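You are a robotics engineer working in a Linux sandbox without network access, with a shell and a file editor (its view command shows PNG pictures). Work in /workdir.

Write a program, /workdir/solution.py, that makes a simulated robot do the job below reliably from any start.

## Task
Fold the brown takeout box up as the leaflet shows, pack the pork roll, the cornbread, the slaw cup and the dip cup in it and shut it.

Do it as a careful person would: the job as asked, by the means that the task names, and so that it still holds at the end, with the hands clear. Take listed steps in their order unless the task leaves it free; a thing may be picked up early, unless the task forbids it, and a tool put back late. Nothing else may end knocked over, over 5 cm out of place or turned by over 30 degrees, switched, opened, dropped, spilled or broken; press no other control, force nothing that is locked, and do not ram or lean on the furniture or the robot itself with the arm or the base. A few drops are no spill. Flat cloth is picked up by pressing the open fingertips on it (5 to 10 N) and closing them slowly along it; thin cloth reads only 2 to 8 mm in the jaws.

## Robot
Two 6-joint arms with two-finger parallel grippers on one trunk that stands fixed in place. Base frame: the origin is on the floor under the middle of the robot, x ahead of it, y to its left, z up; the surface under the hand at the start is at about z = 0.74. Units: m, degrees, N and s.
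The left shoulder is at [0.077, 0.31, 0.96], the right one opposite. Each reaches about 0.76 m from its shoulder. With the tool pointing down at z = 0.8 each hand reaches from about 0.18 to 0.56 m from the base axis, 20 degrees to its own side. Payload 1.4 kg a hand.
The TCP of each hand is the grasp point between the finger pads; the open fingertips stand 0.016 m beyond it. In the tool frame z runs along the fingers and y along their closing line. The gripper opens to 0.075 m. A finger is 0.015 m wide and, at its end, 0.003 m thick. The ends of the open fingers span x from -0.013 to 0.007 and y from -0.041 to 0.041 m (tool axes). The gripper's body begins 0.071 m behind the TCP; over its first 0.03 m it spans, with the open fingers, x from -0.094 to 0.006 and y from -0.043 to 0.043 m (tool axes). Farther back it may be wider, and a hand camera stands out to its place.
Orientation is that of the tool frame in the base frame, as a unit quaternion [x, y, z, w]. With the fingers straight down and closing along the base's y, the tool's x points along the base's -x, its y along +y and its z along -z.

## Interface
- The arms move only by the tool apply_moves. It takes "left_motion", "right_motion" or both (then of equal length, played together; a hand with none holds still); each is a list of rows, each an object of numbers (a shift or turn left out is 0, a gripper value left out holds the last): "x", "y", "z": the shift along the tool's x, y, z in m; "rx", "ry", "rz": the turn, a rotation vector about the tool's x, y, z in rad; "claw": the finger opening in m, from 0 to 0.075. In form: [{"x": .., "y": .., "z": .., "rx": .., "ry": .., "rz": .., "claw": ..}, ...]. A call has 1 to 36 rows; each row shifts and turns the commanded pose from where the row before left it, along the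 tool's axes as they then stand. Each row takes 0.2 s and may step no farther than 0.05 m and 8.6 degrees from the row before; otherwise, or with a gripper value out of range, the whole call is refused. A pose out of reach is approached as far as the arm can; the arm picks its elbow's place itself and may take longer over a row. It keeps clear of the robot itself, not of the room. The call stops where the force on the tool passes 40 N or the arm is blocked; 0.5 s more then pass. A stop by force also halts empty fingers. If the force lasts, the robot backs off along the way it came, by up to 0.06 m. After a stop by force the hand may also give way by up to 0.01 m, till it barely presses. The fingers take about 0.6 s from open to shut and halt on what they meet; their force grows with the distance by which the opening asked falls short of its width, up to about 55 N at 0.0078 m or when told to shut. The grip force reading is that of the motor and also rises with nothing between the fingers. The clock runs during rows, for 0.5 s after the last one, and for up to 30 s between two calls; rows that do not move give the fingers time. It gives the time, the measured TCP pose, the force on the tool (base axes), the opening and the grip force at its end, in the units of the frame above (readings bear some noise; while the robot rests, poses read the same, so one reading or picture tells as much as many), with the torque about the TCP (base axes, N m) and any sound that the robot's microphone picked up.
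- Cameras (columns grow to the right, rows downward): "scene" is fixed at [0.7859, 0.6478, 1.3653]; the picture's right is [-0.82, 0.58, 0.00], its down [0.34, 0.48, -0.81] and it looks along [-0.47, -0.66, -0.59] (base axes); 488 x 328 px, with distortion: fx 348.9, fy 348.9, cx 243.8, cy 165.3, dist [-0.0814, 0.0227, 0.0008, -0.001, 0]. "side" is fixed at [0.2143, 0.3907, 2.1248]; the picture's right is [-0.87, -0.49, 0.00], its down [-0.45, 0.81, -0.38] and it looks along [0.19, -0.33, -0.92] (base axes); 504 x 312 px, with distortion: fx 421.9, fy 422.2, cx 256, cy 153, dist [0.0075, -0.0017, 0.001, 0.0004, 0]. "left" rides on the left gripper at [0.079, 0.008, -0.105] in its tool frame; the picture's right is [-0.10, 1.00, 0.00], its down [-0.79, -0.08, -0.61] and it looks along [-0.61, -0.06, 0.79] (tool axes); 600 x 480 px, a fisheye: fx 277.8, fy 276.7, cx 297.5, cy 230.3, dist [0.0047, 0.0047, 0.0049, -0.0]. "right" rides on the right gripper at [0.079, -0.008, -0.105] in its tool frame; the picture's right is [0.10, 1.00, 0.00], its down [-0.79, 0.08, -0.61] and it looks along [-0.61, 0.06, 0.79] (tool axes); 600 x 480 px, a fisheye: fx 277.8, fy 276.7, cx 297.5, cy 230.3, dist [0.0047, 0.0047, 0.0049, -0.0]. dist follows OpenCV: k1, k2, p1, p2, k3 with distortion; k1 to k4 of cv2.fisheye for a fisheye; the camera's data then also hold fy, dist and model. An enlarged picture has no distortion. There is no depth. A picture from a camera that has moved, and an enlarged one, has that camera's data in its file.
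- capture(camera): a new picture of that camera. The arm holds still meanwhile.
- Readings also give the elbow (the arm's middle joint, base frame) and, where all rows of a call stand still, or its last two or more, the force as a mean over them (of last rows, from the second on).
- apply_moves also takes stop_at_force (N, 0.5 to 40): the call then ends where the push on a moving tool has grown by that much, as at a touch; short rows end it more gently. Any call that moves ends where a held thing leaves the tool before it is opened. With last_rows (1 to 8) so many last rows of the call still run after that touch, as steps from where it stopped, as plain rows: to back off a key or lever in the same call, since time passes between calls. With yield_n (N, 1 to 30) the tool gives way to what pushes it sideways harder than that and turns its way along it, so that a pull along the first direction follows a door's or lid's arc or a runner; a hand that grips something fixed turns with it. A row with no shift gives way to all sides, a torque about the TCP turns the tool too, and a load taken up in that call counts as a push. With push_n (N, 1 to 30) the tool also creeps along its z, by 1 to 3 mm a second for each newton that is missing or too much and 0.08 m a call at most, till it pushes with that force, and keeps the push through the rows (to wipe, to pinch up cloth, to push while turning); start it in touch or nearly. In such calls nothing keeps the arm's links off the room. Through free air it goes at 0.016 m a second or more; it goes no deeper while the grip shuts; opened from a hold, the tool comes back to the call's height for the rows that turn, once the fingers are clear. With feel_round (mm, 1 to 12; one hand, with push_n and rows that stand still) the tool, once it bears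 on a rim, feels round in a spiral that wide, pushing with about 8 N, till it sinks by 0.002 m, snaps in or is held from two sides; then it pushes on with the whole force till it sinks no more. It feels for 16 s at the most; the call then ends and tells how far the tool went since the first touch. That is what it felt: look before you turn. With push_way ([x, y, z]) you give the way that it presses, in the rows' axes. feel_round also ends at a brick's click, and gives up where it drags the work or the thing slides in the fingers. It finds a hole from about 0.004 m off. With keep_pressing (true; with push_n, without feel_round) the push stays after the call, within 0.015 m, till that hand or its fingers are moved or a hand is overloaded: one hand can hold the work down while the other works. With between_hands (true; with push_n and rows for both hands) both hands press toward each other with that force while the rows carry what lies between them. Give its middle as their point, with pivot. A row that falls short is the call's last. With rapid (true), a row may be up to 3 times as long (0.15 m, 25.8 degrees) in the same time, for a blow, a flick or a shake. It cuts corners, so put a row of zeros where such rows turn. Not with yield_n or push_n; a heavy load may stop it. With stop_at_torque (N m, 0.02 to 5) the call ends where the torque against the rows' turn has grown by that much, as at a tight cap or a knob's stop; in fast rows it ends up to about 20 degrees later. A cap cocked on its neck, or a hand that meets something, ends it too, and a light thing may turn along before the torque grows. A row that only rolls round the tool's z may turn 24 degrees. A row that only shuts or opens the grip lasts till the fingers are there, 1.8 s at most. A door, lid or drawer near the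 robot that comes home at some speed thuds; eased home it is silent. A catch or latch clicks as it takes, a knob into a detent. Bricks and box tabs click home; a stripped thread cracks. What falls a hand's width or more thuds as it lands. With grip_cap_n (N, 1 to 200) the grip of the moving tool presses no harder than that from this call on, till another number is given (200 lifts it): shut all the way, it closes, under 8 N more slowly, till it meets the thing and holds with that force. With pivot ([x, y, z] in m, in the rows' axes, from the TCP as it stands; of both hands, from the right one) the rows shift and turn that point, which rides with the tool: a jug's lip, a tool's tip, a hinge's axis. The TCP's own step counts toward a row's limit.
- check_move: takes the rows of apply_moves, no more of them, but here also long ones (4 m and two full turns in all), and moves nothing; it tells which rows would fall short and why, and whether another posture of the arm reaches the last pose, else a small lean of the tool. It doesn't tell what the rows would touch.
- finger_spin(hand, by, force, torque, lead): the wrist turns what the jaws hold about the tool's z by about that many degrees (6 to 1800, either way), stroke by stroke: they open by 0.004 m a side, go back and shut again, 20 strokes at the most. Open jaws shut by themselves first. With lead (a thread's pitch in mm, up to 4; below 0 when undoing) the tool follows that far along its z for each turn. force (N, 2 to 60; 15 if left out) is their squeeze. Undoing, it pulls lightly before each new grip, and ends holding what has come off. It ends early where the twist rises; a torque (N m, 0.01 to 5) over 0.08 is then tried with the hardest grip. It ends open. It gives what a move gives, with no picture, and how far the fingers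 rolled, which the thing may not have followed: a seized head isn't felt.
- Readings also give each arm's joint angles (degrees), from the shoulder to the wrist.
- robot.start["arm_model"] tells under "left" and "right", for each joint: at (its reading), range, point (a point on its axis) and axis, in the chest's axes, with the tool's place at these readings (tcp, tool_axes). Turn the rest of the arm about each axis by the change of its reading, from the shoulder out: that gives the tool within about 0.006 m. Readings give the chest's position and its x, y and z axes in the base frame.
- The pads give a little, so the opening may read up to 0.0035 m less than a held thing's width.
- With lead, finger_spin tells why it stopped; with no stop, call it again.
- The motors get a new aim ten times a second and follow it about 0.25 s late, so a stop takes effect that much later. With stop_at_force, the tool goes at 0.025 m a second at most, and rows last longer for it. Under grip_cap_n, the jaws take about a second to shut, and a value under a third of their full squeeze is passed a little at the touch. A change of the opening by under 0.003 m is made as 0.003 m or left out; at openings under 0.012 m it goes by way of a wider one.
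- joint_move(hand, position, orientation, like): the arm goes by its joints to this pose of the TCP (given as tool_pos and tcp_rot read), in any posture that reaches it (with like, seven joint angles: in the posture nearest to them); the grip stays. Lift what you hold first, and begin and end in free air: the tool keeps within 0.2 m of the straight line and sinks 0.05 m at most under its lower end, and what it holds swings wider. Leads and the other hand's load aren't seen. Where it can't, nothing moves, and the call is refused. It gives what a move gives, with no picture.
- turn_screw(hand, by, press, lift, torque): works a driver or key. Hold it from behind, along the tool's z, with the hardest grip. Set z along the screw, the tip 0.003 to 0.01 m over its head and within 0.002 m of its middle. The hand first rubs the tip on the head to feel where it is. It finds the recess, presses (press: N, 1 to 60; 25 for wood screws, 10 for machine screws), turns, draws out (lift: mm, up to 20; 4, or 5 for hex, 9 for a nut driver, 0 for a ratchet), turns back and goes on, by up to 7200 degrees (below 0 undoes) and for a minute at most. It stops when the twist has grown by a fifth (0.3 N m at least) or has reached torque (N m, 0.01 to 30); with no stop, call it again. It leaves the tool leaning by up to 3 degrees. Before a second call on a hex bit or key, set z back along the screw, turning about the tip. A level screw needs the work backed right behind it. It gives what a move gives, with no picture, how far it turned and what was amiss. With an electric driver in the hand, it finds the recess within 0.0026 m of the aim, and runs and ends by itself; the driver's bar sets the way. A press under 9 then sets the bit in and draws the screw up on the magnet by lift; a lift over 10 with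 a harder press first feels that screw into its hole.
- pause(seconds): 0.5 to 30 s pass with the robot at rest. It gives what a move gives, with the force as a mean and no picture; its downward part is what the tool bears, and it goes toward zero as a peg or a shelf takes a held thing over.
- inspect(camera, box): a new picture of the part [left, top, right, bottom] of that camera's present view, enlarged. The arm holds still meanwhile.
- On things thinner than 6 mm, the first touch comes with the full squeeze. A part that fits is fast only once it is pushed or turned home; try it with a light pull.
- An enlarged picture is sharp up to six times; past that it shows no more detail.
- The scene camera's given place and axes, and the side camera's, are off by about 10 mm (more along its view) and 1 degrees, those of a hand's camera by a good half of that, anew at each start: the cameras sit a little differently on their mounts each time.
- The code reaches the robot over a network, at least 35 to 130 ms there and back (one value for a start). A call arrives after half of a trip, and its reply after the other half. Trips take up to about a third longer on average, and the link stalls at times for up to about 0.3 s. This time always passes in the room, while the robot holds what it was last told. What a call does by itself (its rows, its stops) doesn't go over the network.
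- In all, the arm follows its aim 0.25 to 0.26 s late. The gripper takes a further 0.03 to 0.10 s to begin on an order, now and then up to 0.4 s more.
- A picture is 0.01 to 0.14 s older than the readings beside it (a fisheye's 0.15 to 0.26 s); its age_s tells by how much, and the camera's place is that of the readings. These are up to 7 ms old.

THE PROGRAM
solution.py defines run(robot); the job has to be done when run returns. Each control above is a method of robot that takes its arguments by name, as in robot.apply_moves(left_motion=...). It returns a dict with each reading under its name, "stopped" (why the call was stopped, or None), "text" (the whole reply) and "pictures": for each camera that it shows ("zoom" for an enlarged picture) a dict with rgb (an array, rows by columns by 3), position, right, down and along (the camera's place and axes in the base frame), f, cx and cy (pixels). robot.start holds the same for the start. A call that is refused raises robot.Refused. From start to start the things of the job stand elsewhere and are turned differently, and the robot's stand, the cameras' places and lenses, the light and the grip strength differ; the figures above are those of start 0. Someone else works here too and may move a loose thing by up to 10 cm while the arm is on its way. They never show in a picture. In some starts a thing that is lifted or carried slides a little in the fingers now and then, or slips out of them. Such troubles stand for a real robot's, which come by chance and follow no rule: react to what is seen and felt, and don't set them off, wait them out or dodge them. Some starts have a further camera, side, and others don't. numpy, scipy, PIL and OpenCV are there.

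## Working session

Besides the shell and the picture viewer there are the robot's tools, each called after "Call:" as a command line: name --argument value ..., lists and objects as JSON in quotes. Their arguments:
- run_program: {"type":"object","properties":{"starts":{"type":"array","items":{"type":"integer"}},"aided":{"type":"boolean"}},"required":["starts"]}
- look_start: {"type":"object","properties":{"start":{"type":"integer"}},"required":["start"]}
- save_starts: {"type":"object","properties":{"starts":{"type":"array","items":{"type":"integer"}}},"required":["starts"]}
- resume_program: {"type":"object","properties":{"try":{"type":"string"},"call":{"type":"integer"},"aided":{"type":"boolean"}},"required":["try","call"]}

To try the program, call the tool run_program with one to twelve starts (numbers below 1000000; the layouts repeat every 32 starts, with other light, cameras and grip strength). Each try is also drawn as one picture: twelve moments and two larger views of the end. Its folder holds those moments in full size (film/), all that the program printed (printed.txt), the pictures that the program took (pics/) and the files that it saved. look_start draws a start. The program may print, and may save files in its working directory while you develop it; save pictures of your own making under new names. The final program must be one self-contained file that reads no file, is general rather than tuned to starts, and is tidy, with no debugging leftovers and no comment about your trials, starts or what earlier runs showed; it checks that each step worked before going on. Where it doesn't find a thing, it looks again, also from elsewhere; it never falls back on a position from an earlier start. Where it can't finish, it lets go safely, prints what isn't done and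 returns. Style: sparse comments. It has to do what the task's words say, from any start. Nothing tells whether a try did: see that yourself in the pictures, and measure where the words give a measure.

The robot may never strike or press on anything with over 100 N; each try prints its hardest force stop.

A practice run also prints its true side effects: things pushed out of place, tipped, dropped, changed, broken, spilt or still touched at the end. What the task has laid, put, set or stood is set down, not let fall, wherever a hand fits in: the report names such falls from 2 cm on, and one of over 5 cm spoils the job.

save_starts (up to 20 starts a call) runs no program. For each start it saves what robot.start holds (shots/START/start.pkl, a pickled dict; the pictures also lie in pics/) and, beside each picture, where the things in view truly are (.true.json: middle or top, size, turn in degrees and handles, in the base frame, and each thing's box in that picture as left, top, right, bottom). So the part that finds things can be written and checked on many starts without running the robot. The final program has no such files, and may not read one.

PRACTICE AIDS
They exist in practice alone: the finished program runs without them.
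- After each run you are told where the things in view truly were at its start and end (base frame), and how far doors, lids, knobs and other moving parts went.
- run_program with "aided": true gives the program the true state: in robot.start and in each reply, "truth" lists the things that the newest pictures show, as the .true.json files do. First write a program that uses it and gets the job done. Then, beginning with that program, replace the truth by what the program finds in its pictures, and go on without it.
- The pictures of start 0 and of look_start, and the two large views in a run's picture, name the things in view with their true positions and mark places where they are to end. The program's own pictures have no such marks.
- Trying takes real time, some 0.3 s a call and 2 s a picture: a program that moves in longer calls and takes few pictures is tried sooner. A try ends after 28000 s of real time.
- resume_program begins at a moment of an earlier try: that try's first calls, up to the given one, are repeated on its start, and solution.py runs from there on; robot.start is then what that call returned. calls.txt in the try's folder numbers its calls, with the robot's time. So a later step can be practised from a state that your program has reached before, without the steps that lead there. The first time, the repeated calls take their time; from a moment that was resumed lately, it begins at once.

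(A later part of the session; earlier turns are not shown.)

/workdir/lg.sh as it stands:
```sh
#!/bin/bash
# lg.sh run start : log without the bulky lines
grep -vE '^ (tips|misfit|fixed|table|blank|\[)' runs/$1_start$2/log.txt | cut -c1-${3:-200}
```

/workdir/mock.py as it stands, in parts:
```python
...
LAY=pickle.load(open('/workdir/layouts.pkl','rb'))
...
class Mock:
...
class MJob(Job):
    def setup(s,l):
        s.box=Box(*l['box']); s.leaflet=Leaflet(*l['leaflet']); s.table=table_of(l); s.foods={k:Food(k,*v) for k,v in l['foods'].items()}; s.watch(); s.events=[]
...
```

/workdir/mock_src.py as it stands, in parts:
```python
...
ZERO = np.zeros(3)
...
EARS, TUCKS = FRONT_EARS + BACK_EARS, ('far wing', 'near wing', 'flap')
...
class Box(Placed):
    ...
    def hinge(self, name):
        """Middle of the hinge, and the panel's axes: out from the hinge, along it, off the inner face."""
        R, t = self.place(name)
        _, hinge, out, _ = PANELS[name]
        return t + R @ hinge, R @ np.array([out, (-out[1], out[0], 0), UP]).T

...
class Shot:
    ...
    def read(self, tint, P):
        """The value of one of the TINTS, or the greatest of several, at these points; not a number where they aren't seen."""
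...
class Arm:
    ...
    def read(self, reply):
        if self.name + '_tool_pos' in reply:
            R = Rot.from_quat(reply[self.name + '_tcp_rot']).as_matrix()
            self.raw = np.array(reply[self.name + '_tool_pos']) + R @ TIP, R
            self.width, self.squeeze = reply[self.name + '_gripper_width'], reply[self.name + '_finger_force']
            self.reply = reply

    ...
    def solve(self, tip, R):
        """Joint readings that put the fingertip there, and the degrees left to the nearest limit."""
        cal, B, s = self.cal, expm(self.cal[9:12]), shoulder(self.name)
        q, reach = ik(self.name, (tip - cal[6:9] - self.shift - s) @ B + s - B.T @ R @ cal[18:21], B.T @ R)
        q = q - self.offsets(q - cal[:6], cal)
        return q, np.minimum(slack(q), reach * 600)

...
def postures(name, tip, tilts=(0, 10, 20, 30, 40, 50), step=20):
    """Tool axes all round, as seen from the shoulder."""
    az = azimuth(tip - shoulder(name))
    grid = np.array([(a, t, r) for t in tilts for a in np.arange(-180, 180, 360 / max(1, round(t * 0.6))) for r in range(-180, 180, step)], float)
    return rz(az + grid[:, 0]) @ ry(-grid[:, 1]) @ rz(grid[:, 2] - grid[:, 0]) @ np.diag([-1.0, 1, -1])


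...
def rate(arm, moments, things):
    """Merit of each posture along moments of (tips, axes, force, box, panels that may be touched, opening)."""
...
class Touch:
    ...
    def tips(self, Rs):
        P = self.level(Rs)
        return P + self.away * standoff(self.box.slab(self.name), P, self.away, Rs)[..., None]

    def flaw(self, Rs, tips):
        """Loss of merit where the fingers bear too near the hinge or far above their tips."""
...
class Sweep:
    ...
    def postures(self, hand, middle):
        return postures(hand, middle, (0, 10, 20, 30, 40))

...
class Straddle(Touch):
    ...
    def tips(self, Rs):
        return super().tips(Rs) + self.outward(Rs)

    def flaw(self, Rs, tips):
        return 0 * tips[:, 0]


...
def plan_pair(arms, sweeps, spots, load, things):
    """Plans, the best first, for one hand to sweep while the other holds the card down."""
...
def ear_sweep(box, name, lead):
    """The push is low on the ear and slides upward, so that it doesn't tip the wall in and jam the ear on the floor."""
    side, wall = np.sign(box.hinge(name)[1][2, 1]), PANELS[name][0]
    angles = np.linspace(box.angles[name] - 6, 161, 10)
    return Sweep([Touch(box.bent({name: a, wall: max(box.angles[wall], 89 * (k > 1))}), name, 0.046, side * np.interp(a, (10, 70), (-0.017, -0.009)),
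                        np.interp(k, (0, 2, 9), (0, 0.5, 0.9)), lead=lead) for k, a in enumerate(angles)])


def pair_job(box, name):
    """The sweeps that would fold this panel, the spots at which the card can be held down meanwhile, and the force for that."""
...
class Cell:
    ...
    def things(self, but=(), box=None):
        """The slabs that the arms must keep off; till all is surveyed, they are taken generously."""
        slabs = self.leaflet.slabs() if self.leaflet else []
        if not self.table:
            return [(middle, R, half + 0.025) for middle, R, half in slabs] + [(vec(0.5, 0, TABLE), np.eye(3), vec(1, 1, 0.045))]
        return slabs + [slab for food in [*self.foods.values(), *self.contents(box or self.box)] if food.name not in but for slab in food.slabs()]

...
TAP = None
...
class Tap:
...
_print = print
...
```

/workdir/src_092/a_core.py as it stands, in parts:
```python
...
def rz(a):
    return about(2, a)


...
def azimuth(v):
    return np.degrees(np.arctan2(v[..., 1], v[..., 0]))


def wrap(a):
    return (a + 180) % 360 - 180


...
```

```bash
cd /workdir && ./lg.sh 095 1 170 | awk '/== inner/{exit} {print}' | grep -vE 'FOOD|fit|glance|joint_move|carry|seen|shut|leg|down' | head -190
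```

```text
 off [9.5 0.3 0.2]
== near (try 1) call 64 t 82 cpu 8 [271.5 -166.7 126.2]
 try near [390. -90. 126.2] cost 9.87 merit 0.84
 haul -inf None 1 [271.5 -166.7 126.2] [390. -90. 126.2]
 drag 0.95 right
 left [-1.4 -0.7 0.4] <345 -111 127> 
 LOOK 97 True err [0.7 0.4 -0.5] 
 try near [390. -90. 126.8] cost 6.39 merit 0.84
 haul -inf None 1 [355.2 -110.3 126.8] [390. -90. 126.8]
 drag 1.00 right
 left [-2.5 0.3 1. ] <372 -96 127> 
 LOOK 113 True err [0.8 0.7 -0.6] 
 nip 1.00 near right top 40 [0. 0. -1.] [0. 1. 0.]
 119 press A (-13.1 0.9) B (63.7 -2.0) phi -2.2 w 74.9 sq 0.1 <372 -96 127> near=0
 120 close A (-10.5 0.2) B (54.1 -2.2) phi -2.1 w 62.7 sq 7.0 <371 -93 127> near=0
 121 load A (-11.9 -0.6) B (52.1 -3.4) phi -2.5 w 62.1 sq 13.4 <371 -93 127> near=0
 122 r5 A (-12.0 -0.5) B (51.7 4.5) phi 4.5 w 61.9 sq 11.9 <371 -93 127> near=9
 123 r10 A (-12.6 -0.5) B (50.1 10.4) phi 9.8 w 61.6 sq 9.6 <372 -93 127> near=15
 124 r16 A (-13.5 -0.3) B (47.4 16.4) phi 15.3 w 61.1 sq 7.2 <372 -94 127> near=22
 !! 125 apply_moves stopped in row 2 (right hand): the force on the tool passed its limit at 40 N (the readings are from after the stop); the commanded pose is now the me
PRINT Trouble at the step "near": the right arm was held up (stopped in row 2 (right hand): the force on the tool passed its limit at 40 N (the readings are from after th
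 LOOK 133 True err [0.2 0.1 -0.7] near=7/8 
== near (try 2) call 137 t 180 cpu 22 [383.7 -96.7 126.5]
 nip 1.00 near right top 40 [0. 0. -1.] [0. 1. 0.]
 142 press A (-12.9 0.1) B (63.7 -1.1) phi -0.9 w 74.6 sq 0.2 <374 -97 127> near=8
 143 close A (-12.4 0.2) B (52.6 -1.8) phi -1.8 w 63.1 sq 7.1 <373 -96 127> near=8
 144 load A (-14.1 -0.7) B (49.9 -2.8) phi -2.0 w 62.0 sq 10.6 <374 -96 127> near=9
 145 r5 A (-14.2 -0.6) B (49.2 4.6) phi 4.7 w 61.6 sq 16.0 <374 -96 127> near=17
 146 r10 A (-14.9 -0.6) B (47.2 10.3) phi 10.0 w 61.1 sq 12.9 <374 -96 127> near=24
 147 r16 A (-15.2 -0.5) B (44.8 16.2) phi 15.5 w 60.3 sq 9.0 <374 -96 127> near=30
 148 r22 A (-13.0 -0.8) B (40.4 20.6) phi 21.9 w 55.5 sq 9.5 <375 -98 127> near=35
 149 r28 A (-13.6 -1.0) B (36.9 25.4) phi 27.5 w 55.0 sq 7.0 <376 -98 127> near=42
 150 r34 A (-12.8 -1.1) B (31.9 28.4) phi 33.4 w 51.6 sq 6.2 <377 -101 126> near=45
 151 r40 A (-12.4 -0.9) B (26.9 31.3) phi 39.3 w 48.8 sq 8.5 <379 -103 126> near=49
 LOOK 156 True err [-0.1 -0.5 -0.1] near=21/22 
 pair 0.84 near left z [-0.4 0.3 -0.9] x [-0.2 -1. -0.2] pin [-40. 0.] [0.3 -0.1 -0.9]
 pin right [0.4 -0.6 -1.5]
 166 near 21 err [-1 0 -1] pin [1 0] <379 -103 126> near=20 nfe=0
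 167 near 38 err [3 0 -4] pin [1 0] <379 -103 126> near=31 nfe=0
 168 near 38 err [2 0 -2] pin [1 0] <379 -103 126> near=34 nfe=0
 169 near 54 err [6 0 -4] pin [1 0] <379 -103 126> near=44 nfe=0
 170 near 70 err [-6 0 5] pin [2 0] <379 -103 126> near=76 nfe=0
 171 near 87 err [4 0 -1] pin [1 0] <379 -103 126> near=78 nfe=0
 172 near 103 err [10 0 -7] pin [1 0] <379 -103 126> near=83 nfe=0
 173 near 120 err [6 0 -8] pin [2 0] <379 -103 126> near=111 nfe=0
 174 near 136 err [10 0 -7] pin [2 0] <379 -103 126> near=128 nfe=0
 crease short 11.6 a 130.7 sunk 0.0 [3.5 0. 5.6] <379 -103 126> near=135
 crease short 10.5 a 135.6 sunk 4.9 [4.2 0. 11.2] <379 -103 126> near=138
 crease short 10.5 a 140.5 sunk 9.7 [4.9 -0. 16. ] <379 -103 126> near=142
 crease short 10.9 a 143.8 sunk 13.1 [5. 0. 16.] <379 -103 126> near=145
 crease short 11.4 a 146.4 sunk 15.7 [5. 0. 16.] <379 -103 126> near=147
 held <379 -103 126> near=147 nbe=-29 nfe=-29
 LOOK 189 True err [-0.2 0.2 -0.2] near=83/83 nbe=-11/-11 nfe=-11/-11 
== far (try 1) call 189 t 248 cpu 31 [388.3 -102.6 126. ]
 try far [370. -70. 135.2] cost 5.45 merit 0.67
 haul 1.00 right 1 [388.3 -102.6 126. ] [370. -70. 135.2]
 wall near 2.4 23.4 <378 -102 126> near=82 nbe=-11 nfe=-11
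 left [-0.5 0.6 -0.3] <359 -65 135> near=82 nbe=-11 nfe=-11
 LOOK 207 True err [-0.6 0.4 0.2] near=83/82 nbe=-11/? nfe=-11/-11 
 nip 0.96 far right top 40 [0. 0. -1.] [0. -1. 0.]
 214 press A (-13.9 0.4) B (62.9 -2.0) phi -1.8 w 74.9 sq 0.0 <359 -65 135> far=0
 215 close A (-10.0 0.7) B (53.6 -1.3) phi -1.8 w 61.7 sq 7.1 <359 -66 136> far=1
 216 load A (-12.2 0.4) B (51.0 -2.4) phi -2.6 w 61.2 sq 14.4 <359 -65 136> far=1
 217 r5 A (-12.6 0.2) B (50.3 5.3) phi 4.7 w 61.1 sq 12.1 <359 -65 136> far=9
 218 r10 A (-13.2 0.2) B (48.4 10.9) phi 9.8 w 60.6 sq 10.0 <359 -65 136> far=15
 219 r16 A (-13.4 -0.1) B (46.4 16.6) phi 15.6 w 60.1 sq 7.4 <359 -65 136> far=22
 220 r22 A (-11.7 0.1) B (41.7 21.4) phi 21.7 w 55.5 sq 10.2 <358 -63 136> far=27
 221 r28 A (-12.2 -0.0) B (38.3 26.6) phi 27.8 w 55.1 sq 7.1 <357 -63 136> far=34
 222 r34 A (-11.5 -0.7) B (30.9 27.7) phi 33.8 w 49.0 sq 0.0 <357 -63 136> far=14
 LOOK 227 True err [-0.4 -0.6 0.2] near=83/82 nbe=-11/? nfe=-11/-11 far=13/14 
 nip 0.96 far right top 40 [0. 0. -1.] [0. -1. 0.]
 232 press A (-13.0 0.4) B (63.5 0.1) phi -0.2 w 74.5 sq 0.1 <357 -63 135> far=14
 233 close A (-12.1 0.7) B (53.1 -0.2) phi -0.8 w 63.3 sq 4.6 <358 -64 135> far=14
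 234 load A (-14.0 0.2) B (50.0 -0.7) phi -0.8 w 62.0 sq 9.2 <358 -63 135> far=15
 235 r5 A (-14.4 0.5) B (48.8 5.8) phi 4.7 w 61.4 sq 13.4 <357 -63 135> far=22
 236 r10 A (-14.4 0.2) B (47.5 11.3) phi 10.1 w 60.8 sq 10.3 <357 -63 135> far=28
 237 r16 A (-13.8 0.3) B (44.7 17.0) phi 15.9 w 58.8 sq 9.0 <357 -63 135> far=36
 238 r22 A (-11.9 0.2) B (39.7 21.0) phi 21.9 w 53.6 sq 9.2 <355 -61 135> far=40
 LOOK 243 True err [-0.2 0.3 -0.4] near=83/82 nbe=-11/? nfe=-11/-11 far=17/16 
 pair 0.82 far right z [0.3 -0.4 -0.9] x [0.1 0.9 -0.4] pin [40. -0.] [-0.3 0.2 -0.9]
 pin left [-1.5 2.7 -2.4]
 254 far 17 err [4 3 -1] pin [-2 -1] <351 -57 136> far=17 ffe=0
 255 far 34 err [-4 2 -5] pin [-1 0] <351 -57 136> far=25 ffe=0
 256 far 34 err [-1 2 -1] pin [-1 1] <351 -57 136> far=30 ffe=0
 257 far 51 err [-5 3 -4] pin [-2 -1] <351 -57 136> far=41 ffe=0
 258 far 51 err [-1 2 0] pin [-2 -1] <352 -57 136> far=47 ffe=0
 259 far 68 err [2 -2 5] pin [-1 -1] <352 -55 137> far=70 ffe=0
 260 far 85 err [1 -1 4] pin [-1 -1] <352 -55 137> far=84 ffe=0
 261 far 102 err [0 -3 -1] pin [-1 -1] <352 -55 137> far=98 ffe=0
 262 far 119 err [-3 -3 -4] pin [-1 0] <352 -55 137> far=114 ffe=0
 263 far 136 err [-8 -3 -2] pin [-1 0] <352 -55 137> far=128 ffe=0
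 264 far 136 err [0 -1 -1] pin [-1 -1] <352 -55 137> far=134 ffe=-0
 crease short 1.3 a 134.3 sunk 0.0 [0. 0. 5.6] <352 -55 137> far=135
 crease short 0.1 a 139.4 sunk 5.1 [0.4 0. 11.2] <352 -55 137> far=139
 crease short -0.6 a 146.1 sunk 11.8 [0.2 -0. 16. ] <352 -55 137> far=145
 crease short -0.1 a 149.3 sunk 15.0 [-0. 0. 16.] <352 -55 137> far=149
 crease short -0.0 a 156.8 sunk 22.5 [0.1 -0. 16. ] <352 -55 137> far=157
 held <352 -55 137> near=82 nbe=-11 nfe=-11 far=157 fbe=-63 ffe=-63
 LOOK 279 True err [0.8 0.4 -0.5] near=82/82 nbe=-11/? nfe=-11/-11 far=88/87 fbe=-32/-33 ffe=-33/? 
== far front ear (try 1) call 279 t 366 cpu 47 [362.3 -54.4 136.7]
 try far front ear [362.3 -54.4 136.7] cost 5.08 merit 0.22
 try far front ear [350. -50. 151.2] cost 5.12 merit 0.24
 try far front ear [350. -90. 151.2] cost 5.20 merit 0.28
 try far front ear [370. -90. 136.7] cost 5.28 merit 0.28
 try far front ear [370. -70. 119.2] cost 5.61 merit 0.40
 try far front ear [370. 10. 135.2] cost 5.97 merit 0.40
 try far front ear [370. -130. 143.2] cost 6.05 merit 0.40
 try far front ear [390. -10. 151.2] cost 6.43 merit 0.40
 haul 1.00 right 1 [362.3 -54.4 136.7] [370. -70. 119.2]
 wall far 2.4 23.6 <352 -55 137> near=82 nfe=-11 far=87 fbe=-33 ffe=-33
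 left [-0.2 -0.3 0. ] <360 -70 119 t1> near=82 nfe=-11 far=87 fbe=-33 ffe=-33
 LOOK 296 True err [0.9 0.1 0.1] near=82/82 nbe=-11/-11 nfe=-11/-11 far=87/87 fbe=-32/-33 ffe=-33/? 
 try far front ear [350. -50. 151.2] cost 5.12 merit 0.24
 try far front ear [370. -70. 135.2] cost 5.15 merit 0.24
 try far front ear [350. -90. 151.2] cost 5.21 merit 0.28
 try far front ear [370. -70. 119.2] cost 5.62 merit 0.40
 try far front ear [370. -110. 135.2] cost 5.94 merit 0.40
 try far front ear [370. 10. 135.2] cost 5.98 merit 0.40
 try far front ear [370. -30. 135.2] cost 6.01 merit 0.40
 try far front ear [350. -110. 119.2] cost 6.47 merit 0.41
 haul 1.00 right 1 [370.4 -69.7 119.4] [350. -110. 119.2]
 wall far 2.4 23.9 <360 -70 119> near=82 nfe=-11 far=86 fbe=-33 ffe=-33
 left [-1. 0.3 -0.5] <340 -109 119> near=82 nfe=-11 far=86 fbe=-33 ffe=-33
 LOOK 312 True err [0.2 -0.2 0.2] near=82/82 nbe=-11/-11 nfe=-11/-11 far=86/86 fbe=-32/-33 ffe=-33/? 
 try far front ear [350. -50. 151.2] cost 5.12 merit 0.24
 try far front ear [370. -70. 135.2] cost 5.15 merit 0.24
 try far front ear [350. -90. 151.2] cost 5.21 merit 0.28
 try far front ear [370. -70. 119.2] cost 5.62 merit 0.40
 try far front ear [370. -110. 135.2] cost 5.96 merit 0.40
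 try far front ear [370. 10. 135.2] cost 5.98 merit 0.40
 try far front ear [370. -30. 135.2] cost 6.01 merit 0.40
 try far front ear [350. -110. 119.2] cost 6.49 merit 0.41
 pair 0.41 far front ear right z [0.1 -0.3 -0.9] x [-0.2 0.9 -0.3] pin [50. -120.] [-0.3 0.4 -0.9]
 pin left [-1.3 1.6 -3.7]
 324 ffe -16 err [-1 -3 3] pin [0 0] <340 -109 119> far=86 ffe=-19
 325 ffe 6 err [1 0 0] pin [0 0] <340 -109 119> far=86 ffe=6
 326 ffe 28 err [-1 2 -2] pin [0 0] <340 -109 119> far=92 ffe=21
 327 ffe 50 err [-9 -2 -2] pin [0 0] <340 -109 119> far=94 ffe=29
 328 ffe 72 err [-18 1 -3] pin [3 0] <328 -101 115 t1> far=99 ffe=29
 329 ffe 94 err [-21 -13 1] pin [4 0] <326 -100 115 t2> far=107 ffe=30
 330 ffe 117 err [-20 -23 10] pin [11 6] <317 -99 116 t3> far=112 ffe=31
 331 ffe 139 err [-17 -35 12] pin [14 12] <305 -103 116 t3> far=111 ffe=31
 332 ffe 161 err [-12 -43 14] pin [15 14] <298 -107 116 t2> far=104 ffe=30
 333 ffe 161 err [-22 -43 11] pin [15 14] <297 -107 116> far=94 ffe=30
 held <297 -107 116> top=2 near=82 nfe=-10 far=94 fbe=-33 ffe=30
 LOOK 344 True err [-0.5 -1. -0.4] inner=0/3 near=82/82 nbe=-11/? nfe=-11/-10 far=88/87 fbe=-32/-33 ffe=4/? 
== far front ear (try 2) call 344 t 491 cpu 96 [307. -108.7 115.8]
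 try far front ear [350. -50. 151.2] cost 5.12 merit 0.36
 try far front ear [370. -70. 135.2] cost 5.15 merit 0.36
 try far front ear [350. -90. 151.2] cost 5.21 merit 0.36
 try far front ear [370. -70. 119.2] cost 5.62 merit 0.40
 try far front ear [370. -110. 135.2] cost 5.91 merit 0.40
 try far front ear [370. 10. 135.2] cost 5.97 merit 0.40
 try far front ear [350. -110. 115.8] cost 6.00 merit 0.42
 try far front ear [370. -30. 135.2] cost 6.01 merit 0.42
 haul 1.00 right 1 [307. -108.7 115.8] [350. -110. 115.8]
 wall far 2.4 22.8 <298 -109 116> near=82 nfe=-10 far=87 fbe=-33 ffe=5
 left [1.4 0.1 0.3] <342 -109 116 t1> near=82 nfe=-10 far=87 fbe=-33 ffe=5
 LOOK 362 True err [-0.7 -0.6 -0.2] near=82/82 nbe=-11/-10 nfe=-11/-10 far=88/87 fbe=-32/-33 ffe=4/? 
 try far front ear [350. -50. 151.2] cost 5.12 merit 0.37
 try far front ear [370. -70. 135.2] cost 5.15 merit 0.37
 try far front ear [350. -90. 151.2] cost 5.21 merit 0.37
 try far front ear [370. -70. 119.2] cost 5.61 merit 0.40
 try far front ear [350.8 -109.3 116.1] cost 5.89 merit 0.42
 try far front ear [370. -110. 135.2] cost 5.90 merit 0.42
 try far front ear [370. 10. 135.2] cost 5.97 merit 0.42
 try far front ear [370. -30. 135.2] cost 6.00 merit 0.42
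 pair 0.42 far front ear right z [-0. -0.2 -1. ] x [-0.6 0.8 -0.1] pin [50. -180.] [-0.4 0.2 -0.9]
 pin left [0.1 2.9 -4.2]
 374 ffe 16 err [2 0 -1] pin [0 0] <342 -109 116> far=87 ffe=20
 375 ffe 34 err [-1 2 -1] pin [0 0] <342 -109 116> far=90 ffe=33
 376 ffe 53 err [-4 -1 0] pin [0 0] <341 -109 116> far=94 ffe=39
 377 ffe 71 err [-8 -2 -1] pin [1 -1] <335 -102 113 t1> far=97 ffe=41
 378 ffe 89 err [-14 -13 2] pin [2 -2] <335 -102 113 t2> far=100 ffe=43
 379 ffe 107 err [-14 -20 9] pin [3 0] <332 -102 114 t2> far=98 ffe=55
PRINT Trouble at the step "far front ear": the far front ear panel is stuck
 LOOK 388 True err [0.8 -0.4 -0.5] near=82/82 nbe=-11/-10 nfe=-11/-10 far=88/88 fbe=-32/-33 ffe=22/? 
== far front ear (try 3) call 392 t 582 cpu 140 [341.3 -102.1 113.7]
 try far front ear [350. -50. 151.2] cost 5.16 merit 0.57
 try far front ear [370. -70. 135.2] cost 5.19 merit 0.57
 try far front ear [350. -90. 151.2] cost 5.25 merit 0.62
 haul 1.00 right 1 [341.3 -102.1 113.7] [350. -90. 151.2]
 wall far 2.4 23.0 <331 -102 114> near=82 nfe=-10 far=88 fbe=-33 ffe=21
 left [-0.6 0.6 -1.2] <340 -89 151> near=82 nfe=-10 far=88 fbe=-33 ffe=21
 LOOK 408 True err [-0.4 -0.1 -0.1] near=81/82 nbe=-11/? nfe=-11/-10 far=88/88 fbe=-32/-33 ffe=22/21 
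 pair 0.62 far front ear left z [-0.5 0.4 -0.8] x [0.4 -0.6 -0.6] pin [50. 50.] [0.2 -0.3 -0.9]
 pin right [2.2 -1.1 -2.1]
 420 ffe 32 err [1 0 -6] pin [0 0] <340 -89 151> far=88 ffe=37
 421 ffe 48 err [0 0 0] pin [0 0] <340 -89 151> far=88 ffe=48
 422 ffe 64 err [-1 -2 0] pin [0 0] <340 -89 151> far=88 ffe=60
```

```bash
cd /workdir && tail -32 runs/070_start17/log.txt | cut -c1-200; echo; cat runs/072_start17/log.txt | cut -c1-220 | tail -30; for r in 088 092; do for d in runs/${r}_start*; do echo -n "$(basename $d) $(tail -1 $d/calls.txt) | "; done; echo; done; ls -ld --time-style=full-iso runs/088_start* runs/087* runs/092_* runs/091_* runs/095* | awk '{print $7,$9}' | cut -c1-8,19-
```

```text
plan 0.85 left inner [58. 89. 96.] z [-0.6  0.  -0.8] x [ 0.8 -0.1 -0.6] pin [ 0. 60.] [ 0.  -0.3 -0.9] t 2
   inner -0 22 -1 err [-2.1 -1.7 -0.8] push [ 1.7 -0.5  1.9] pin [ 0.  -0.5] [403 -242 176] lfe=84 ls=89 top=22
   inner 8 27 4 err [-1.6 -3.1 -2.8] push [ 3.7 -1.6  5.3] pin [-0.2 -0.8] [403 -242 176] iw=4 lfe=84 ls=89 top=32
   inner 22 27 4 err [-1.1 -1.6 -1. ] push [ 4.3 -2.3  5.4] pin [-0.2 -0.8] [403 -242 176] fw=12 iw=6 lfe=84 ls=89 top=38
   inner 38 27 4 err [ -0.6 -10.1  -8.2] push [ 5.  -1.6  5.9] pin [-0.2 -0.9] [403 -242 176] fw=17 iw=8 lfe=84 ls=89 top=46
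   inner 55 27 4 err [ -0.3 -10.7  -6.7] push [2.7 1.3 3.1] pin [-0.2 -0.8] [403 -242 176] fw=30 iw=10 lfe=84 ls=89 top=52
   inner 72 27 4 err [0.2 2.2 3.2] push [ 0.3  2.2 -0.9] pin [-0.2 -0.6] [403 -242 176] fw=63 iw=7 lfe=87 ls=87 top=43
   inner 90 27 4 err [0.2 0.9 2.5] push [ 0.1  1.8 -1.5] pin [-0.3 -0.5] [403 -242 176] fw=80 iw=7 lfe=89 ls=87 top=42
   inner 55 22 2 err [ 1.7  1.1 -0.4] push [ 3.6 -3.1  4.8] pin [-0.   0.1] [403 -242 176] fw=54 iw=3 lfe=86 ls=87 top=29
   inner 45 22 2 err [1.2 3.1 6.3] push [-1.   0.8 -1.4] pin [-0.   0.1] [403 -242 176] fw=46 iw=2 lfe=84 ls=87 top=28
   inner 62 24 3 err [-0.5  1.3  3.8] push [-0.4  1.2 -0.7] pin [-0.1 -0.5] [403 -242 176] fw=62 iw=2 lfe=86 ls=87 top=28
   inner 78 26 4 err [-0.3  2.7  2.3] push [ 0.2  1.2 -0.7] pin [-0.1 -0.7] [403 -242 176] fw=78 iw=2 lfe=88 ls=87 top=31
   inner 90 35 6 err [ 0.7  3.4 -0.4] push [ 0.5  1.3 -1.7] pin [-0. -1.] [403 -242 176] fw=90 iw=5 lfe=91 ls=87 top=38
   inner 90 80 -22 err [ 0.2 -7.9  1.9] push [-0.5 -0.  -3.6] pin [0.1 0.1] [403 -242 176] fw=90 iw=6 lfe=91 ls=87 top=41
   inner 90 80 10 err [ 0.6 -7.3 -3.2] push [-0.5  0.6 -6.2] pin [-0.   0.1] [403 -242 176] fw=90 iw=11 lfe=91 ls=88 top=77
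   inner 90 80 36 err [ 1.1 -6.6  0.1] push [-1.   1.  -9.8] pin [-0.   0.1] [403 -242 176] fw=90 iw=12 lfe=90 ls=90 top=98
   inner 90 80 57 err [-0.7  2.9  1.3] push [-1.1  0.9 -9.9] pin [-0.   0.1] [403 -242 176] fw=90 iw=30 lfe=90 ls=90 top=98
   inner 90 80 69 err [ 0.5  0.6 -2.8] push [-0.4  0.1 -8.1] pin [-0.   0.1] [403 -242 176] fw=90 iw=53 lfe=90 ls=90 top=98
NOTE stopped in row 3 (left hand): the held thing left the tool; the commanded pose is now the measured one
clamp 0.0258 4.4 [-5.6  7.3 -1.5] [404 -243 176] fw=90 iw=61 lfe=90 ls=90 top=97
clamp 0.0224 12.6 [-5.8  6.5 -1.2] [404 -243 175] fw=90 iw=73 lfe=90 ls=90 top=88
clamp 0.0168 19.8 [-5.7  5.1 -0.9] [404 -243 175] fw=90 iw=93 lfe=91 ls=90 top=75
clamp 0.0104 15.5 [-5.9  3.  -0.4] [404 -244 175] fw=90 iw=109 lfe=91 ls=90 top=69
clamp 0.0092 33.5 [-5.5  2.9 -0.7] [405 -244 175] fw=90 iw=110 lfe=90 ls=90 top=70
down 0.0092 [-3.5  3.5 -2.7] [405 -244 175] fw=90 iw=110 lfe=90 ls=90 top=70
open [405 -244 175] fw=90 iw=106 lfe=90 ls=90 top=70

14 40 [ 0.5 -1.  -2.7] [-4.6  3.8 17.4] 0.0092 33.6 [405 -244 175] fw=90 iw=110 ls=90 top=70
18 15 [ 1.8 -1.9 -5.2] [-3.5  4.3 19.2] 0.0098 18.3 [405 -244 175] fw=90 iw=101 ls=90 top=79
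NOTE left heard: click, click
18 15 [ 1.8 -1.9 -5.3] [-2.8  2.6 19.9] 0.0098 18.3 [405 -244 175] fw=90 iw=101 ls=90 top=79
18 8 [  2.8  -1.8 -16.2] [ 0.4 -0.7 15.1] 0.0106 10.2 [405 -243 175] fw=90 iw=99 ls=90 top=81
[405 -243 175] fw=90 iw=99 ls=90 top=81
best 0.9603429077667622 [-0.1 -0.1  0.1] [ 0.1 -0.5 -0.9] [ 0.5  0.8 -0.4] 0.040290453
3 [-0.6  1.7 -1.2] [-5.6 -1.   3.6] [404 -244 174] fw=90 iw=99 ls=90 top=81
7 [ 0.2  1.7 -1.6] [-5.5 -1.   8.1] [404 -244 174] fw=90 iw=99 ls=90 top=81
11 [-0.1  2.3 -2. ] [-4.9  0.3 11.7] [404 -244 174] fw=90 iw=99 ls=90 top=81
15 [ 0.1  2.8 -2.1] [-3.1 -0.4 16.2] [404 -244 174] fw=90 iw=99 ls=90 top=81
19 [ 0.6  3.3 -2.4] [-0.3 -0.5 20.1] [404 -244 174] fw=90 iw=99 ls=90 top=81
up [404 -244 174] fw=90 iw=99 lfe=90 ls=90 top=81
open [404 -245 174] fw=90 iw=98 lfe=90 ls=90 top=81
[404 -245 174] fw=90 iw=98 lfe=90 ls=90 top=81
088_start1 803 1025.3 s capture | 088_start10 478 641.3 s capture | 088_start12 690 898.7 s capture | 088_start13 665 842.0 s capture | 088_start17 711 919.2 s capture | 088_start2 721 969.8 s capture | 088_start3 575 769.1 s capture | 088_start5 692 891.9 s capture | 088_start7 1058 1344.2 s capture | 088_start9 505 641.1 s capture | 
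092_start1 126 164.1 s capture | 092_start13 183 253.6 s capture | 092_start17 154 204.8 s capture | 092_start19 174 246.5 s capture | 092_start2 144 206.5 s capture | 092_start3 134 193.9 s capture | 092_start5 183 245.4 s capture | 092_start9 171 245.6 s capture | 
06:59:54 runs/087_start1
06:58:20 runs/087_start10
06:54:28 runs/087_start17
06:50:42 runs/087_start2
06:58:29 runs/087_start3
06:53:34 runs/087_start5
07:51:46 runs/088_start1
07:41:57 runs/088_start10
07:49:03 runs/088_start12
07:47:17 runs/088_start13
07:49:05 runs/088_start17
07:50:00 runs/088_start2
07:44:23 runs/088_start3
07:48:03 runs/088_start5
07:56:53 runs/088_start7
07:41:38 runs/088_start9
08:49:21 runs/091_start19
08:48:31 runs/091_start21
08:48:27 runs/091_start7
08:49:30 runs/091_start9
09:09:16 runs/092_start1
09:11:21 runs/092_start13
09:10:13 runs/092_start17
09:11:07 runs/092_start19
09:10:08 runs/092_start2
09:09:39 runs/092_start3
09:11:16 runs/092_start5
09:10:44 runs/092_start9
10:55:19 runs/095_start1
10:28:00 runs/095_start17
```

```bash
cd /workdir && ./lg.sh 095 1 150 | awk '/== inner/{exit} /== near front ear/{p=1} p{print}' | grep -vE 'FOOD|fit|glance|joint_move|carry|seen|shut|leg|down' | head -90
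```

```text
== near front ear (try 1) call 439 t 657 cpu 156 [349. -89.6 151.1]
 pair 0.82 near front ear left z [0.1 0.3 -0.9] x [0.4 0.8 0.3] pin [50. 50.] [0. 0. -1.]
 pin right [5.5 1.5 -1.1]
 451 nfe 3 err [0 -1 -1] pin [0 0] <340 -89 151> near=82 nfe=4
 452 nfe 23 err [1 0 -1] pin [0 0] <340 -89 151> near=86 nfe=21
 453 nfe 42 err [3 0 -2] pin [0 0] <340 -89 151> near=86 nfe=36
 454 nfe 62 err [-1 2 0] pin [1 -1] <340 -89 151> near=86 nfe=62
 455 nfe 82 err [2 -1 0] pin [0 0] <340 -89 151> near=86 nfe=77
 456 nfe 102 err [-1 1 0] pin [0 -1] <340 -89 151> near=82 nfe=99
 457 nfe 121 err [0 1 1] pin [-1 -1] <340 -89 151> near=80 nfe=118
 458 nfe 141 err [0 -1 -1] pin [-1 0] <340 -89 151> near=79 nfe=136
 459 nfe 161 err [5 -1 -5] pin [-1 0] <340 -89 151> near=77 nfe=161
 held <340 -89 151> near=77 nbe=-10 nfe=161 far=82 fbe=-33 ffe=91
 LOOK 470 True err [-0.4 -0.7 -0.1] near=77/? nbe=-11/-10 nfe=92/91 far=81/? fbe=-32/-33 ffe=94/? 
== far back ear (try 1) call 470 t 700 cpu 161 [349.1 -89.4 151.1]
 try far back ear [430. -110. 127.2] cost 4.39 merit 0.28
 try far back ear [410. -70. 111.2] cost 4.53 merit 0.61
 haul 1.00 right 1 [349.1 -89.4 151.1] [410. -70. 111.2]
 wall far 2.4 23.2 <339 -89 151> near=77 nfe=91 far=82 fbe=-33 ffe=90
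 left [-0.6 0.5 -0.2] <402 -69 111 t1> near=77 nfe=91 far=81 fbe=-33 ffe=90
 LOOK 486 True err [-0.5 -0.9 -0. ] near=77/77 nbe=-11/-10 nfe=92/91 far=81/81 fbe=-32/-33 ffe=94/90 
 pair 0.61 far back ear right z [0.2 -0.3 -0.9] x [0.3 0.9 -0.2] pin [50. 120.] [-0.3 0.4 -0.9]
 pin left [0.9 2.8 -1.8]
 498 fbe -16 err [1 -2 -1] pin [0 1] <401 -69 111> far=82 fbe=-17
 499 fbe 6 err [-1 1 0] pin [-1 1] <401 -69 111> far=82 fbe=5
 500 fbe 28 err [0 0 1] pin [0 2] <401 -69 111> far=82 fbe=28
 501 fbe 50 err [0 1 -1] pin [0 2] <401 -69 111> far=86 fbe=45
 502 fbe 72 err [-2 0 0] pin [0 2] <401 -69 111> far=89 fbe=65
 503 fbe 95 err [-1 -5 2] pin [0 2] <401 -69 111> far=91 fbe=95
 504 fbe 117 err [-2 3 0] pin [0 1] <402 -69 111> far=92 fbe=108
 505 fbe 139 err [0 -2 0] pin [1 2] <402 -69 111> far=92 fbe=134
 506 fbe 161 err [1 2 1] pin [1 0] <402 -69 111> far=91 fbe=153
 held <402 -69 111> near=77 nbe=-10 far=91 fbe=153 ffe=90
 LOOK 517 True err [-0.4 -0.6 0. ] near=77/77 nbe=-11/-10 nfe=92/91 far=85/85 fbe=85/86 ffe=94/90 
== near back ear (try 1) call 517 t 768 cpu 174 [411.1 -69.4 111.2]
 try near back ear [430. -110. 127.2] cost 4.11 merit 0.34
 try near back ear [411.1 -69.4 111.2] cost 4.21 merit 0.34
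 try near back ear [470. -70. 127.2] cost 4.26 merit 0.69
 haul 1.00 left 1 [411.1 -69.4 111.2] [470. -70. 127.2]
 wall near 2.6 15.9 <402 -69 111> near=77 nbe=-10 nfe=91 far=85 fbe=86 ffe=90
 left [-0.1 -0.8 0.2] <459 -71 127> near=77 nbe=-10 nfe=91 fbe=86 ffe=90
 LOOK 552 True err [-0.8 -0.9 -0.3] near=77/77 nbe=-11/-10 nfe=92/91 far=85/85 fbe=85/86 ffe=94/? 
 pair 0.69 near back ear left z [-0.2 -0. -1. ] x [0.5 -0.9 -0.1] pin [-50. 120.] [0.4 -0.7 -0.6]
 pin right [-1.1 -0.9 -2.4]
 562 nbe 3 err [1 1 -2] pin [0 0] <459 -71 127> near=78 nbe=2
 563 nbe 23 err [0 -1 -1] pin [0 0] <459 -71 127> near=83 nbe=22
 564 nbe 43 err [4 1 -3] pin [0 0] <459 -71 127> near=84 nbe=35
 565 nbe 62 err [-2 -5 2] pin [0 0] <459 -71 127> near=83 nbe=66
 566 nbe 82 err [1 2 1] pin [0 0] <459 -71 127> near=82 nbe=76
 567 nbe 102 err [0 -3 0] pin [-1 0] <459 -71 127> near=82 nbe=101
 568 nbe 122 err [-2 2 1] pin [-1 0] <459 -71 127> near=81 nbe=115
 569 nbe 141 err [3 -1 -1] pin [-2 1] <459 -71 127> near=80 nbe=140
 570 nbe 161 err [0 2 -1] pin [-2 0] <459 -71 127> near=78 nbe=152
 held <459 -71 127> near=77 nbe=151 nfe=91 far=85 fbe=86
 LOOK 581 True err [-0.5 -1.2 -0.3] near=78/77 nbe=84/85 nfe=92/91 far=85/? fbe=85/86 ffe=94/? 
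```

```bash
cd /workdir
cat > t_ear.py <<'E'
import sys
sys.argv=sys.argv[:1]+sys.argv[1:]
exec(open('/workdir/mock.py').read().split("if __name__")[0])
os.chdir('/tmp')
def mk(n):
    global TAP
    m=Mock(n); TAP=Tap(m); job=m.job=MJob(TAP); job.setup(LAY[n]); return job
job=mk(1); job.foods={}
def ear_sweep2(box, name, lead, swivel):
    sw=ear_sweep(box,name,lead)
    side=np.sign(box.hinge(name)[1][2,1]); mid=sw.touches[len(sw.touches)//2]
    for t in sw.touches:
        t.turn=t.turn@rz(swivel*wrap(azimuth(t.away)-azimuth(mid.away)))
    return sw
base={'near':86,'far':87}|dict.fromkeys(EARS,-33)
for name,poses in (('far front ear',[(362,-54,137),(350,-50,151),(370,-70,119),(340,-109,119),(420,-200,176),(400,-50,176)]),('near front ear',[(362,-54,137),(350,-50,151),(370,-70,119),(420,-200,176),(400,-50,176)]),
   ('far back ear',[(362,-54,137),(430,-110,127),(410,-70,111),(420,-100,176),(400,-50,176)]),('near back ear',[(362,-54,137),(430,-110,127),(410,-70,111),(470,-70,127),(420,-100,176),(400,-50,176)])):
    for p in poses:
        box=Box(p[0]/1e3,p[1]/1e3,p[2],base); _,spots,load=pair_job(box,name); out=[]
        for lead,sv in ((12,0),(1,0),(12,.5),(6,.5),(12,.8),(5,.8),(18,.3)):
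            c=time.process_time()
            pl=plan_pair(job.arms,[ear_sweep2(box,name,lead,sv)],spots,load,job.things() if p[2]<160 else [])
            out.append('%.2f%s(%.1f)'%(pl[0].merit,pl[0].option.arm.name[0],time.process_time()-c) if pl else '   -     ')
        _print(name,p,*out,flush=True)
    base[name]=88
E
python3 t_ear.py; grep -h -A3 " drag " runs/088*/log.txt | grep -E "left" | head -0; sed -n 1,80p src/a_core.py
```

```text
far front ear (362, -54, 137) 0.23r(1.2) 0.19r(1.2) 0.27r(1.1) 0.27r(1.0) 0.20r(0.9) 0.26r(0.9) 0.31r(0.9)
far front ear (350, -50, 151) 0.25r(1.1) 0.22r(1.1) 0.25r(1.2) 0.27r(1.0) 0.21r(1.0) 0.25r(1.0) 0.16r(1.1)
far front ear (370, -70, 119) 0.40r(1.0) 0.32r(1.0) 0.46r(1.0) 0.42r(0.9) 0.35r(0.8) 0.23r(0.8) 0.42r(0.9)
far front ear (340, -109, 119) 0.45r(0.8) 0.42r(0.8) 0.52r(0.8) 0.46r(0.7) 0.48r(0.7) 0.49r(0.8) 0.66r(0.8)
far front ear (420, -200, 176) 0.18r(0.6) 0.03r(0.7) 0.19r(0.6) 0.13r(0.6) 0.14r(0.6) 0.23r(0.6) 0.11r(0.6)
far front ear (400, -50, 176) 0.24l(1.0) 0.29l(1.0)    -      -0.02l(1.0)    -         -      0.09l(1.0)
near front ear (362, -54, 137) 0.80l(1.8) 0.48l(1.9) 0.87l(1.9) 0.87l(1.9) 0.85l(1.8) 0.85l(1.9) 0.87l(1.9)
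near front ear (350, -50, 151) 0.77l(2.0) 0.47l(1.9) 0.38l(1.8) 0.61l(1.9) 0.83l(1.8) 0.82l(1.8) 0.49l(1.9)
near front ear (370, -70, 119) 0.85l(1.7) 0.45l(1.7) 0.85l(1.7) 0.87l(1.7) 0.77l(1.6) 0.84l(1.6) 0.86l(1.7)
near front ear (420, -200, 176) 0.49l(1.7) 0.59r(0.8) 0.82r(0.7) 0.82r(0.7) 0.83r(0.7) 0.82r(0.7) 0.48l(1.8)
near front ear (400, -50, 176) 0.50r(2.1) 0.38r(1.9) 0.51r(1.0) 0.57r(1.0) 0.79r(0.8) 0.60r(1.0) 0.41r(1.9)
far back ear (362, -54, 137) 0.69r(1.0) 0.42r(1.0) 0.68r(0.9) 0.69r(0.9) 0.70r(0.8) 0.21r(0.8) 0.74r(0.8)
far back ear (430, -110, 127) 0.38r(0.7) 0.32r(0.7) 0.28r(0.7) 0.38r(0.7) -0.09r(0.7)    -      0.40r(0.7)
far back ear (410, -70, 111) 0.61r(0.8) 0.38r(0.9) 0.60r(0.7) 0.43r(0.7) 0.01r(0.7) 0.20r(0.7) 0.68r(0.7)
far back ear (420, -100, 176) 0.39r(0.7) 0.29r(0.7) 0.11r(0.7) 0.18r(0.7) -0.00r(0.7) 0.15r(0.6) 0.26r(0.7)
far back ear (400, -50, 176) 0.38r(0.8) 0.32r(0.9) 0.26r(0.8) 0.28r(0.8) 0.01r(0.7) 0.31r(0.7) 0.28r(0.7)
near back ear (362, -54, 137)    -         -         -         -         -         -         -     
near back ear (430, -110, 127) 0.54r(1.4) 0.29l(1.4) 0.43l(1.0) 0.38l(0.9) 0.20l(0.9) 0.09l(1.0) 0.68l(1.4)
near back ear (410, -70, 111) 0.43l(1.4) 0.31l(1.5) 0.29l(1.4) 0.21l(0.9)    -         -      0.48l(1.4)
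near back ear (470, -70, 127) 0.79l(1.4) 0.52l(1.4) 0.86l(1.3) 0.87l(0.9) 0.34l(0.9) 0.35l(0.9) 0.82l(1.4)
near back ear (420, -100, 176) 0.82r(0.7) 0.58r(0.8) 0.23r(0.7) 0.32r(0.7) 0.30r(0.7) 0.35r(0.7) -0.04r(0.7)
near back ear (400, -50, 176) 0.46r(0.8) 0.33r(1.6) 0.28l(0.9) 0.30l(0.9) 0.10l(1.5) -0.06r(0.8) 0.24l(1.0)
import copy
import re
from collections import namedtuple

import cv2
import numpy as np
from scipy.optimize import least_squares
from scipy.spatial.transform import Rotation as Rot

TABLE = 0.74
CARD = 0.003
WIDE = 0.075
UP = np.array([0.0, 0.0, 1.0])
ZERO = np.zeros(3)
TIP = np.array([0.0, 0.0, 0.016])
WRIST = np.array([0.0447, 0.0, 0.182])
UPPER, FORE, HAND = 0.264, 0.2522, 0.074
GAINS = np.array([80.0, 80, 80, 10, 10, 10])
LIMITS = np.array([[-148, -88, 16, -88, -88, -118], [173, 118, 175, 88, 88, 118]])
SIDE = {'left': 1, 'right': -1}
RANDOM = np.random.default_rng(1)


class Failed(Exception):
    pass


def vec(*v):
    return np.array(v, float)


def combos(*axes):
    return [a.ravel() for a in np.meshgrid(*axes)]


def norm(v):
    return np.linalg.norm(v, axis=-1)


def unit(v):
    v = np.asarray(v, float)
    return v / np.maximum(norm(v), 1e-12)[..., None]


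def capped(v, most):
    return v * min(1.0, most / max(norm(v), 1e-9))


def expm(v):
    return cv2.Rodrigues(np.asarray(v, float))[0]


def logm(R):
    return Rot.from_matrix(R).as_rotvec()


def sind(a):
    return np.sin(np.radians(a))


def cosd(a):
    return np.cos(np.radians(a))


def about(k, a):
    R = np.zeros(np.shape(a) + (3, 3))
    i, j = (k + 1) % 3, (k + 2) % 3
    R[..., k, k] = 1
    R[..., i, i] = R[..., j, j] = cosd(a)
    R[..., j, i] = sind(a)
    R[..., i, j] = -R[..., j, i]
    return R


def rx(a):
    return about(0, a)


def ry(a):
    return about(1, a)
```

```bash
cd /workdir && python3 - <<'E'
src=open('t_ear.py').read().split("base={")[0]
exec(src)
np.set_printoptions(precision=2)
base={'near':86,'far':87}|dict.fromkeys(EARS,-33)
def detail(name,p,lead,sv,base):
    box=Box(p[0]/1e3,p[1]/1e3,p[2],base); sw=ear_sweep2(box,name,lead,sv)
    for arm in job.arms:
        self=sw; things=[]
        first, middle = self.touches[0], self.touches[len(self.touches) // 2].P
        Rs = self.postures(arm.name, middle)
        Rs = Rs[arm.solve(middle, self.touches[len(self.touches) // 2].turn @ Rs)[1] > 3]
        if not len(Rs): continue
        axes = [t.turn @ Rs for t in self.touches]; tips = [t.tips(R) for t, R in zip(self.touches, axes)]
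        entry = tips[0] + first.away * 0.012 - axes[0][..., 2] * 0.045
        moments = [(entry, axes[0], ZERO, first.box, (), first.width), (tips[0] + first.away * 0.012, axes[0], ZERO, first.box, self.touched, first.width)]
        moments += [(tip, R, t.force, t.box, self.touched, t.width) for tip, R, t in zip(tips, axes, self.touches)]
        flaws = np.array([t.flaw(R, tip) for tip, R, t in zip(tips, axes, self.touches)])
        each=np.array([rate(arm,[m],things) for m in moments])
        score=each.min(0)-flaws[1:].max(0)
        i=np.argmax(score)
        _print(name,p,arm.name,lead,sv,'%.2f'%score[i],'z',Rs[i][:,2]@box.R,'x',Rs[i][:,0]@box.R,'\n   rate',each[:,i],'\n   flaw',flaws[:,i])
        i=np.argmin(flaws[1:].max(0)-0.2*each.min(0)); _print('   lowflaw rate',each[:,i], flaws[1:,i].max())
for p in (362,-54,137),(400,-50,176):
    for lead,sv in (12,0),(12,.6): detail('far front ear',p,lead,sv,base)
E
```

```text
far front ear (362, -54, 137) right 12 0 0.46 z [ 0.23 -0.44 -0.87] x [-0.68  0.57 -0.47] 
   rate [1. 1. 1. 1. 1. 1. 1. 1. 1. 1. 1. 1.] 
   flaw [0.41 0.46 0.45 0.41 0.54 0.27 0.31 0.29 0.2  0.19]
   lowflaw rate [1.   0.96 0.96 1.   1.   0.91 1.   0.88 1.   1.   1.   0.89] 0.49965707735142584
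far front ear (362, -54, 137) left 12 0 -0.38 z [-0.63  0.11 -0.77] x [0.1  0.99 0.06] 
   rate [1.   0.68 0.98 0.72 1.   1.   1.   1.   1.   1.   1.   1.  ] 
   flaw [0.84 1.06 1.06 0.68 0.43 0.05 0.04 0.04 0.03 0.02]
   lowflaw rate [1.   0.68 0.98 0.72 1.   1.   1.   1.   1.   1.   1.   1.  ] 1.0623564427788057
far front ear (362, -54, 137) right 12 0.6 0.45 z [ 0.06 -0.5  -0.87] x [ 0.24  0.85 -0.47] 
   rate [1. 1. 1. 1. 1. 1. 1. 1. 1. 1. 1. 1.] 
   flaw [0.52 0.55 0.55 0.55 0.53 0.22 0.25 0.26 0.29 0.3 ]
   lowflaw rate [1.   1.   1.   1.   1.   1.   1.   0.83 0.71 0.87 1.   0.99] 0.4542244762546253
far front ear (362, -54, 137) left 12 0.6 -83.37 z [-0.22  0.6  -0.77] x [-0.5   0.6   0.62] 
   rate [-83.33 -83.33 -83.33 -83.33 -83.33 -83.33 -83.33 -83.33 -83.33 -83.33 -83.33 -83.33] 
   flaw [0.04 0.03 0.02 0.02 0.03 0.03 0.03 0.03 0.03 0.03]
   lowflaw rate [-83.33 -83.33 -83.33 -83.33 -83.33 -83.33 -83.33 -83.33 -83.33 -83.33 -83.33 -83.33] 0.031898978296180255
far front ear (400, -50, 176) right 12 0 -0.08 z [-0.46 -0.45 -0.77] x [ 0.75  0.26 -0.6 ] 
   rate [1.   1.   0.75 1.   0.73 0.93 1.   1.   1.   1.   1.   1.  ] 
   flaw [0.52 0.65 0.72 0.77 0.81 0.49 0.17 0.06 0.08 0.07]
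   lowflaw rate [1.   1.   0.54 0.85 0.52 0.61 1.   1.   1.   1.   1.   1.  ] 0.7333741573736674
far front ear (400, -50, 176) left 12 0 0.46 z [-0.34  0.54 -0.77] x [-0.07 -0.83 -0.56] 
   rate [1. 1. 1. 1. 1. 1. 1. 1. 1. 1. 1. 1.] 
   flaw [0.99 0.54 0.46 0.47 0.44 0.09 0.04 0.04 0.03 0.02]
   lowflaw rate [1. 1. 1. 1. 1. 1. 1. 1. 1. 1. 1. 1.] 0.5428905748140531
far front ear (400, -50, 176) right 12 0.6 0.00 z [-0.17 -0.62 -0.77] x [ 0.37  0.68 -0.63] 
   rate [1.   1.   0.9  0.91 0.78 0.88 1.   1.   1.   1.   1.   1.  ] 
   flaw [0.77 0.78 0.77 0.74 0.7  0.4  0.42 0.43 0.43 0.42]
   lowflaw rate [1.   1.   0.9  0.91 0.78 0.88 1.   1.   1.   1.   1.   1.  ] 0.7764811308618104
far front ear (400, -50, 176) left 12 0.6 -0.32 z [-0.5   0.07 -0.87] x [ 0.31 -0.92 -0.25] 
   rate [0.4  0.53 0.49 1.   1.   1.   1.   1.   1.   1.   1.   1.  ] 
   flaw [0.66 0.72 0.7  0.69 0.64 0.31 0.3  0.28 0.26 0.19]
   lowflaw rate [ 0.76  0.78  1.    1.    1.    1.    1.    1.    1.   -0.3  -0.61  1.  ] 0.5075487252669417
```

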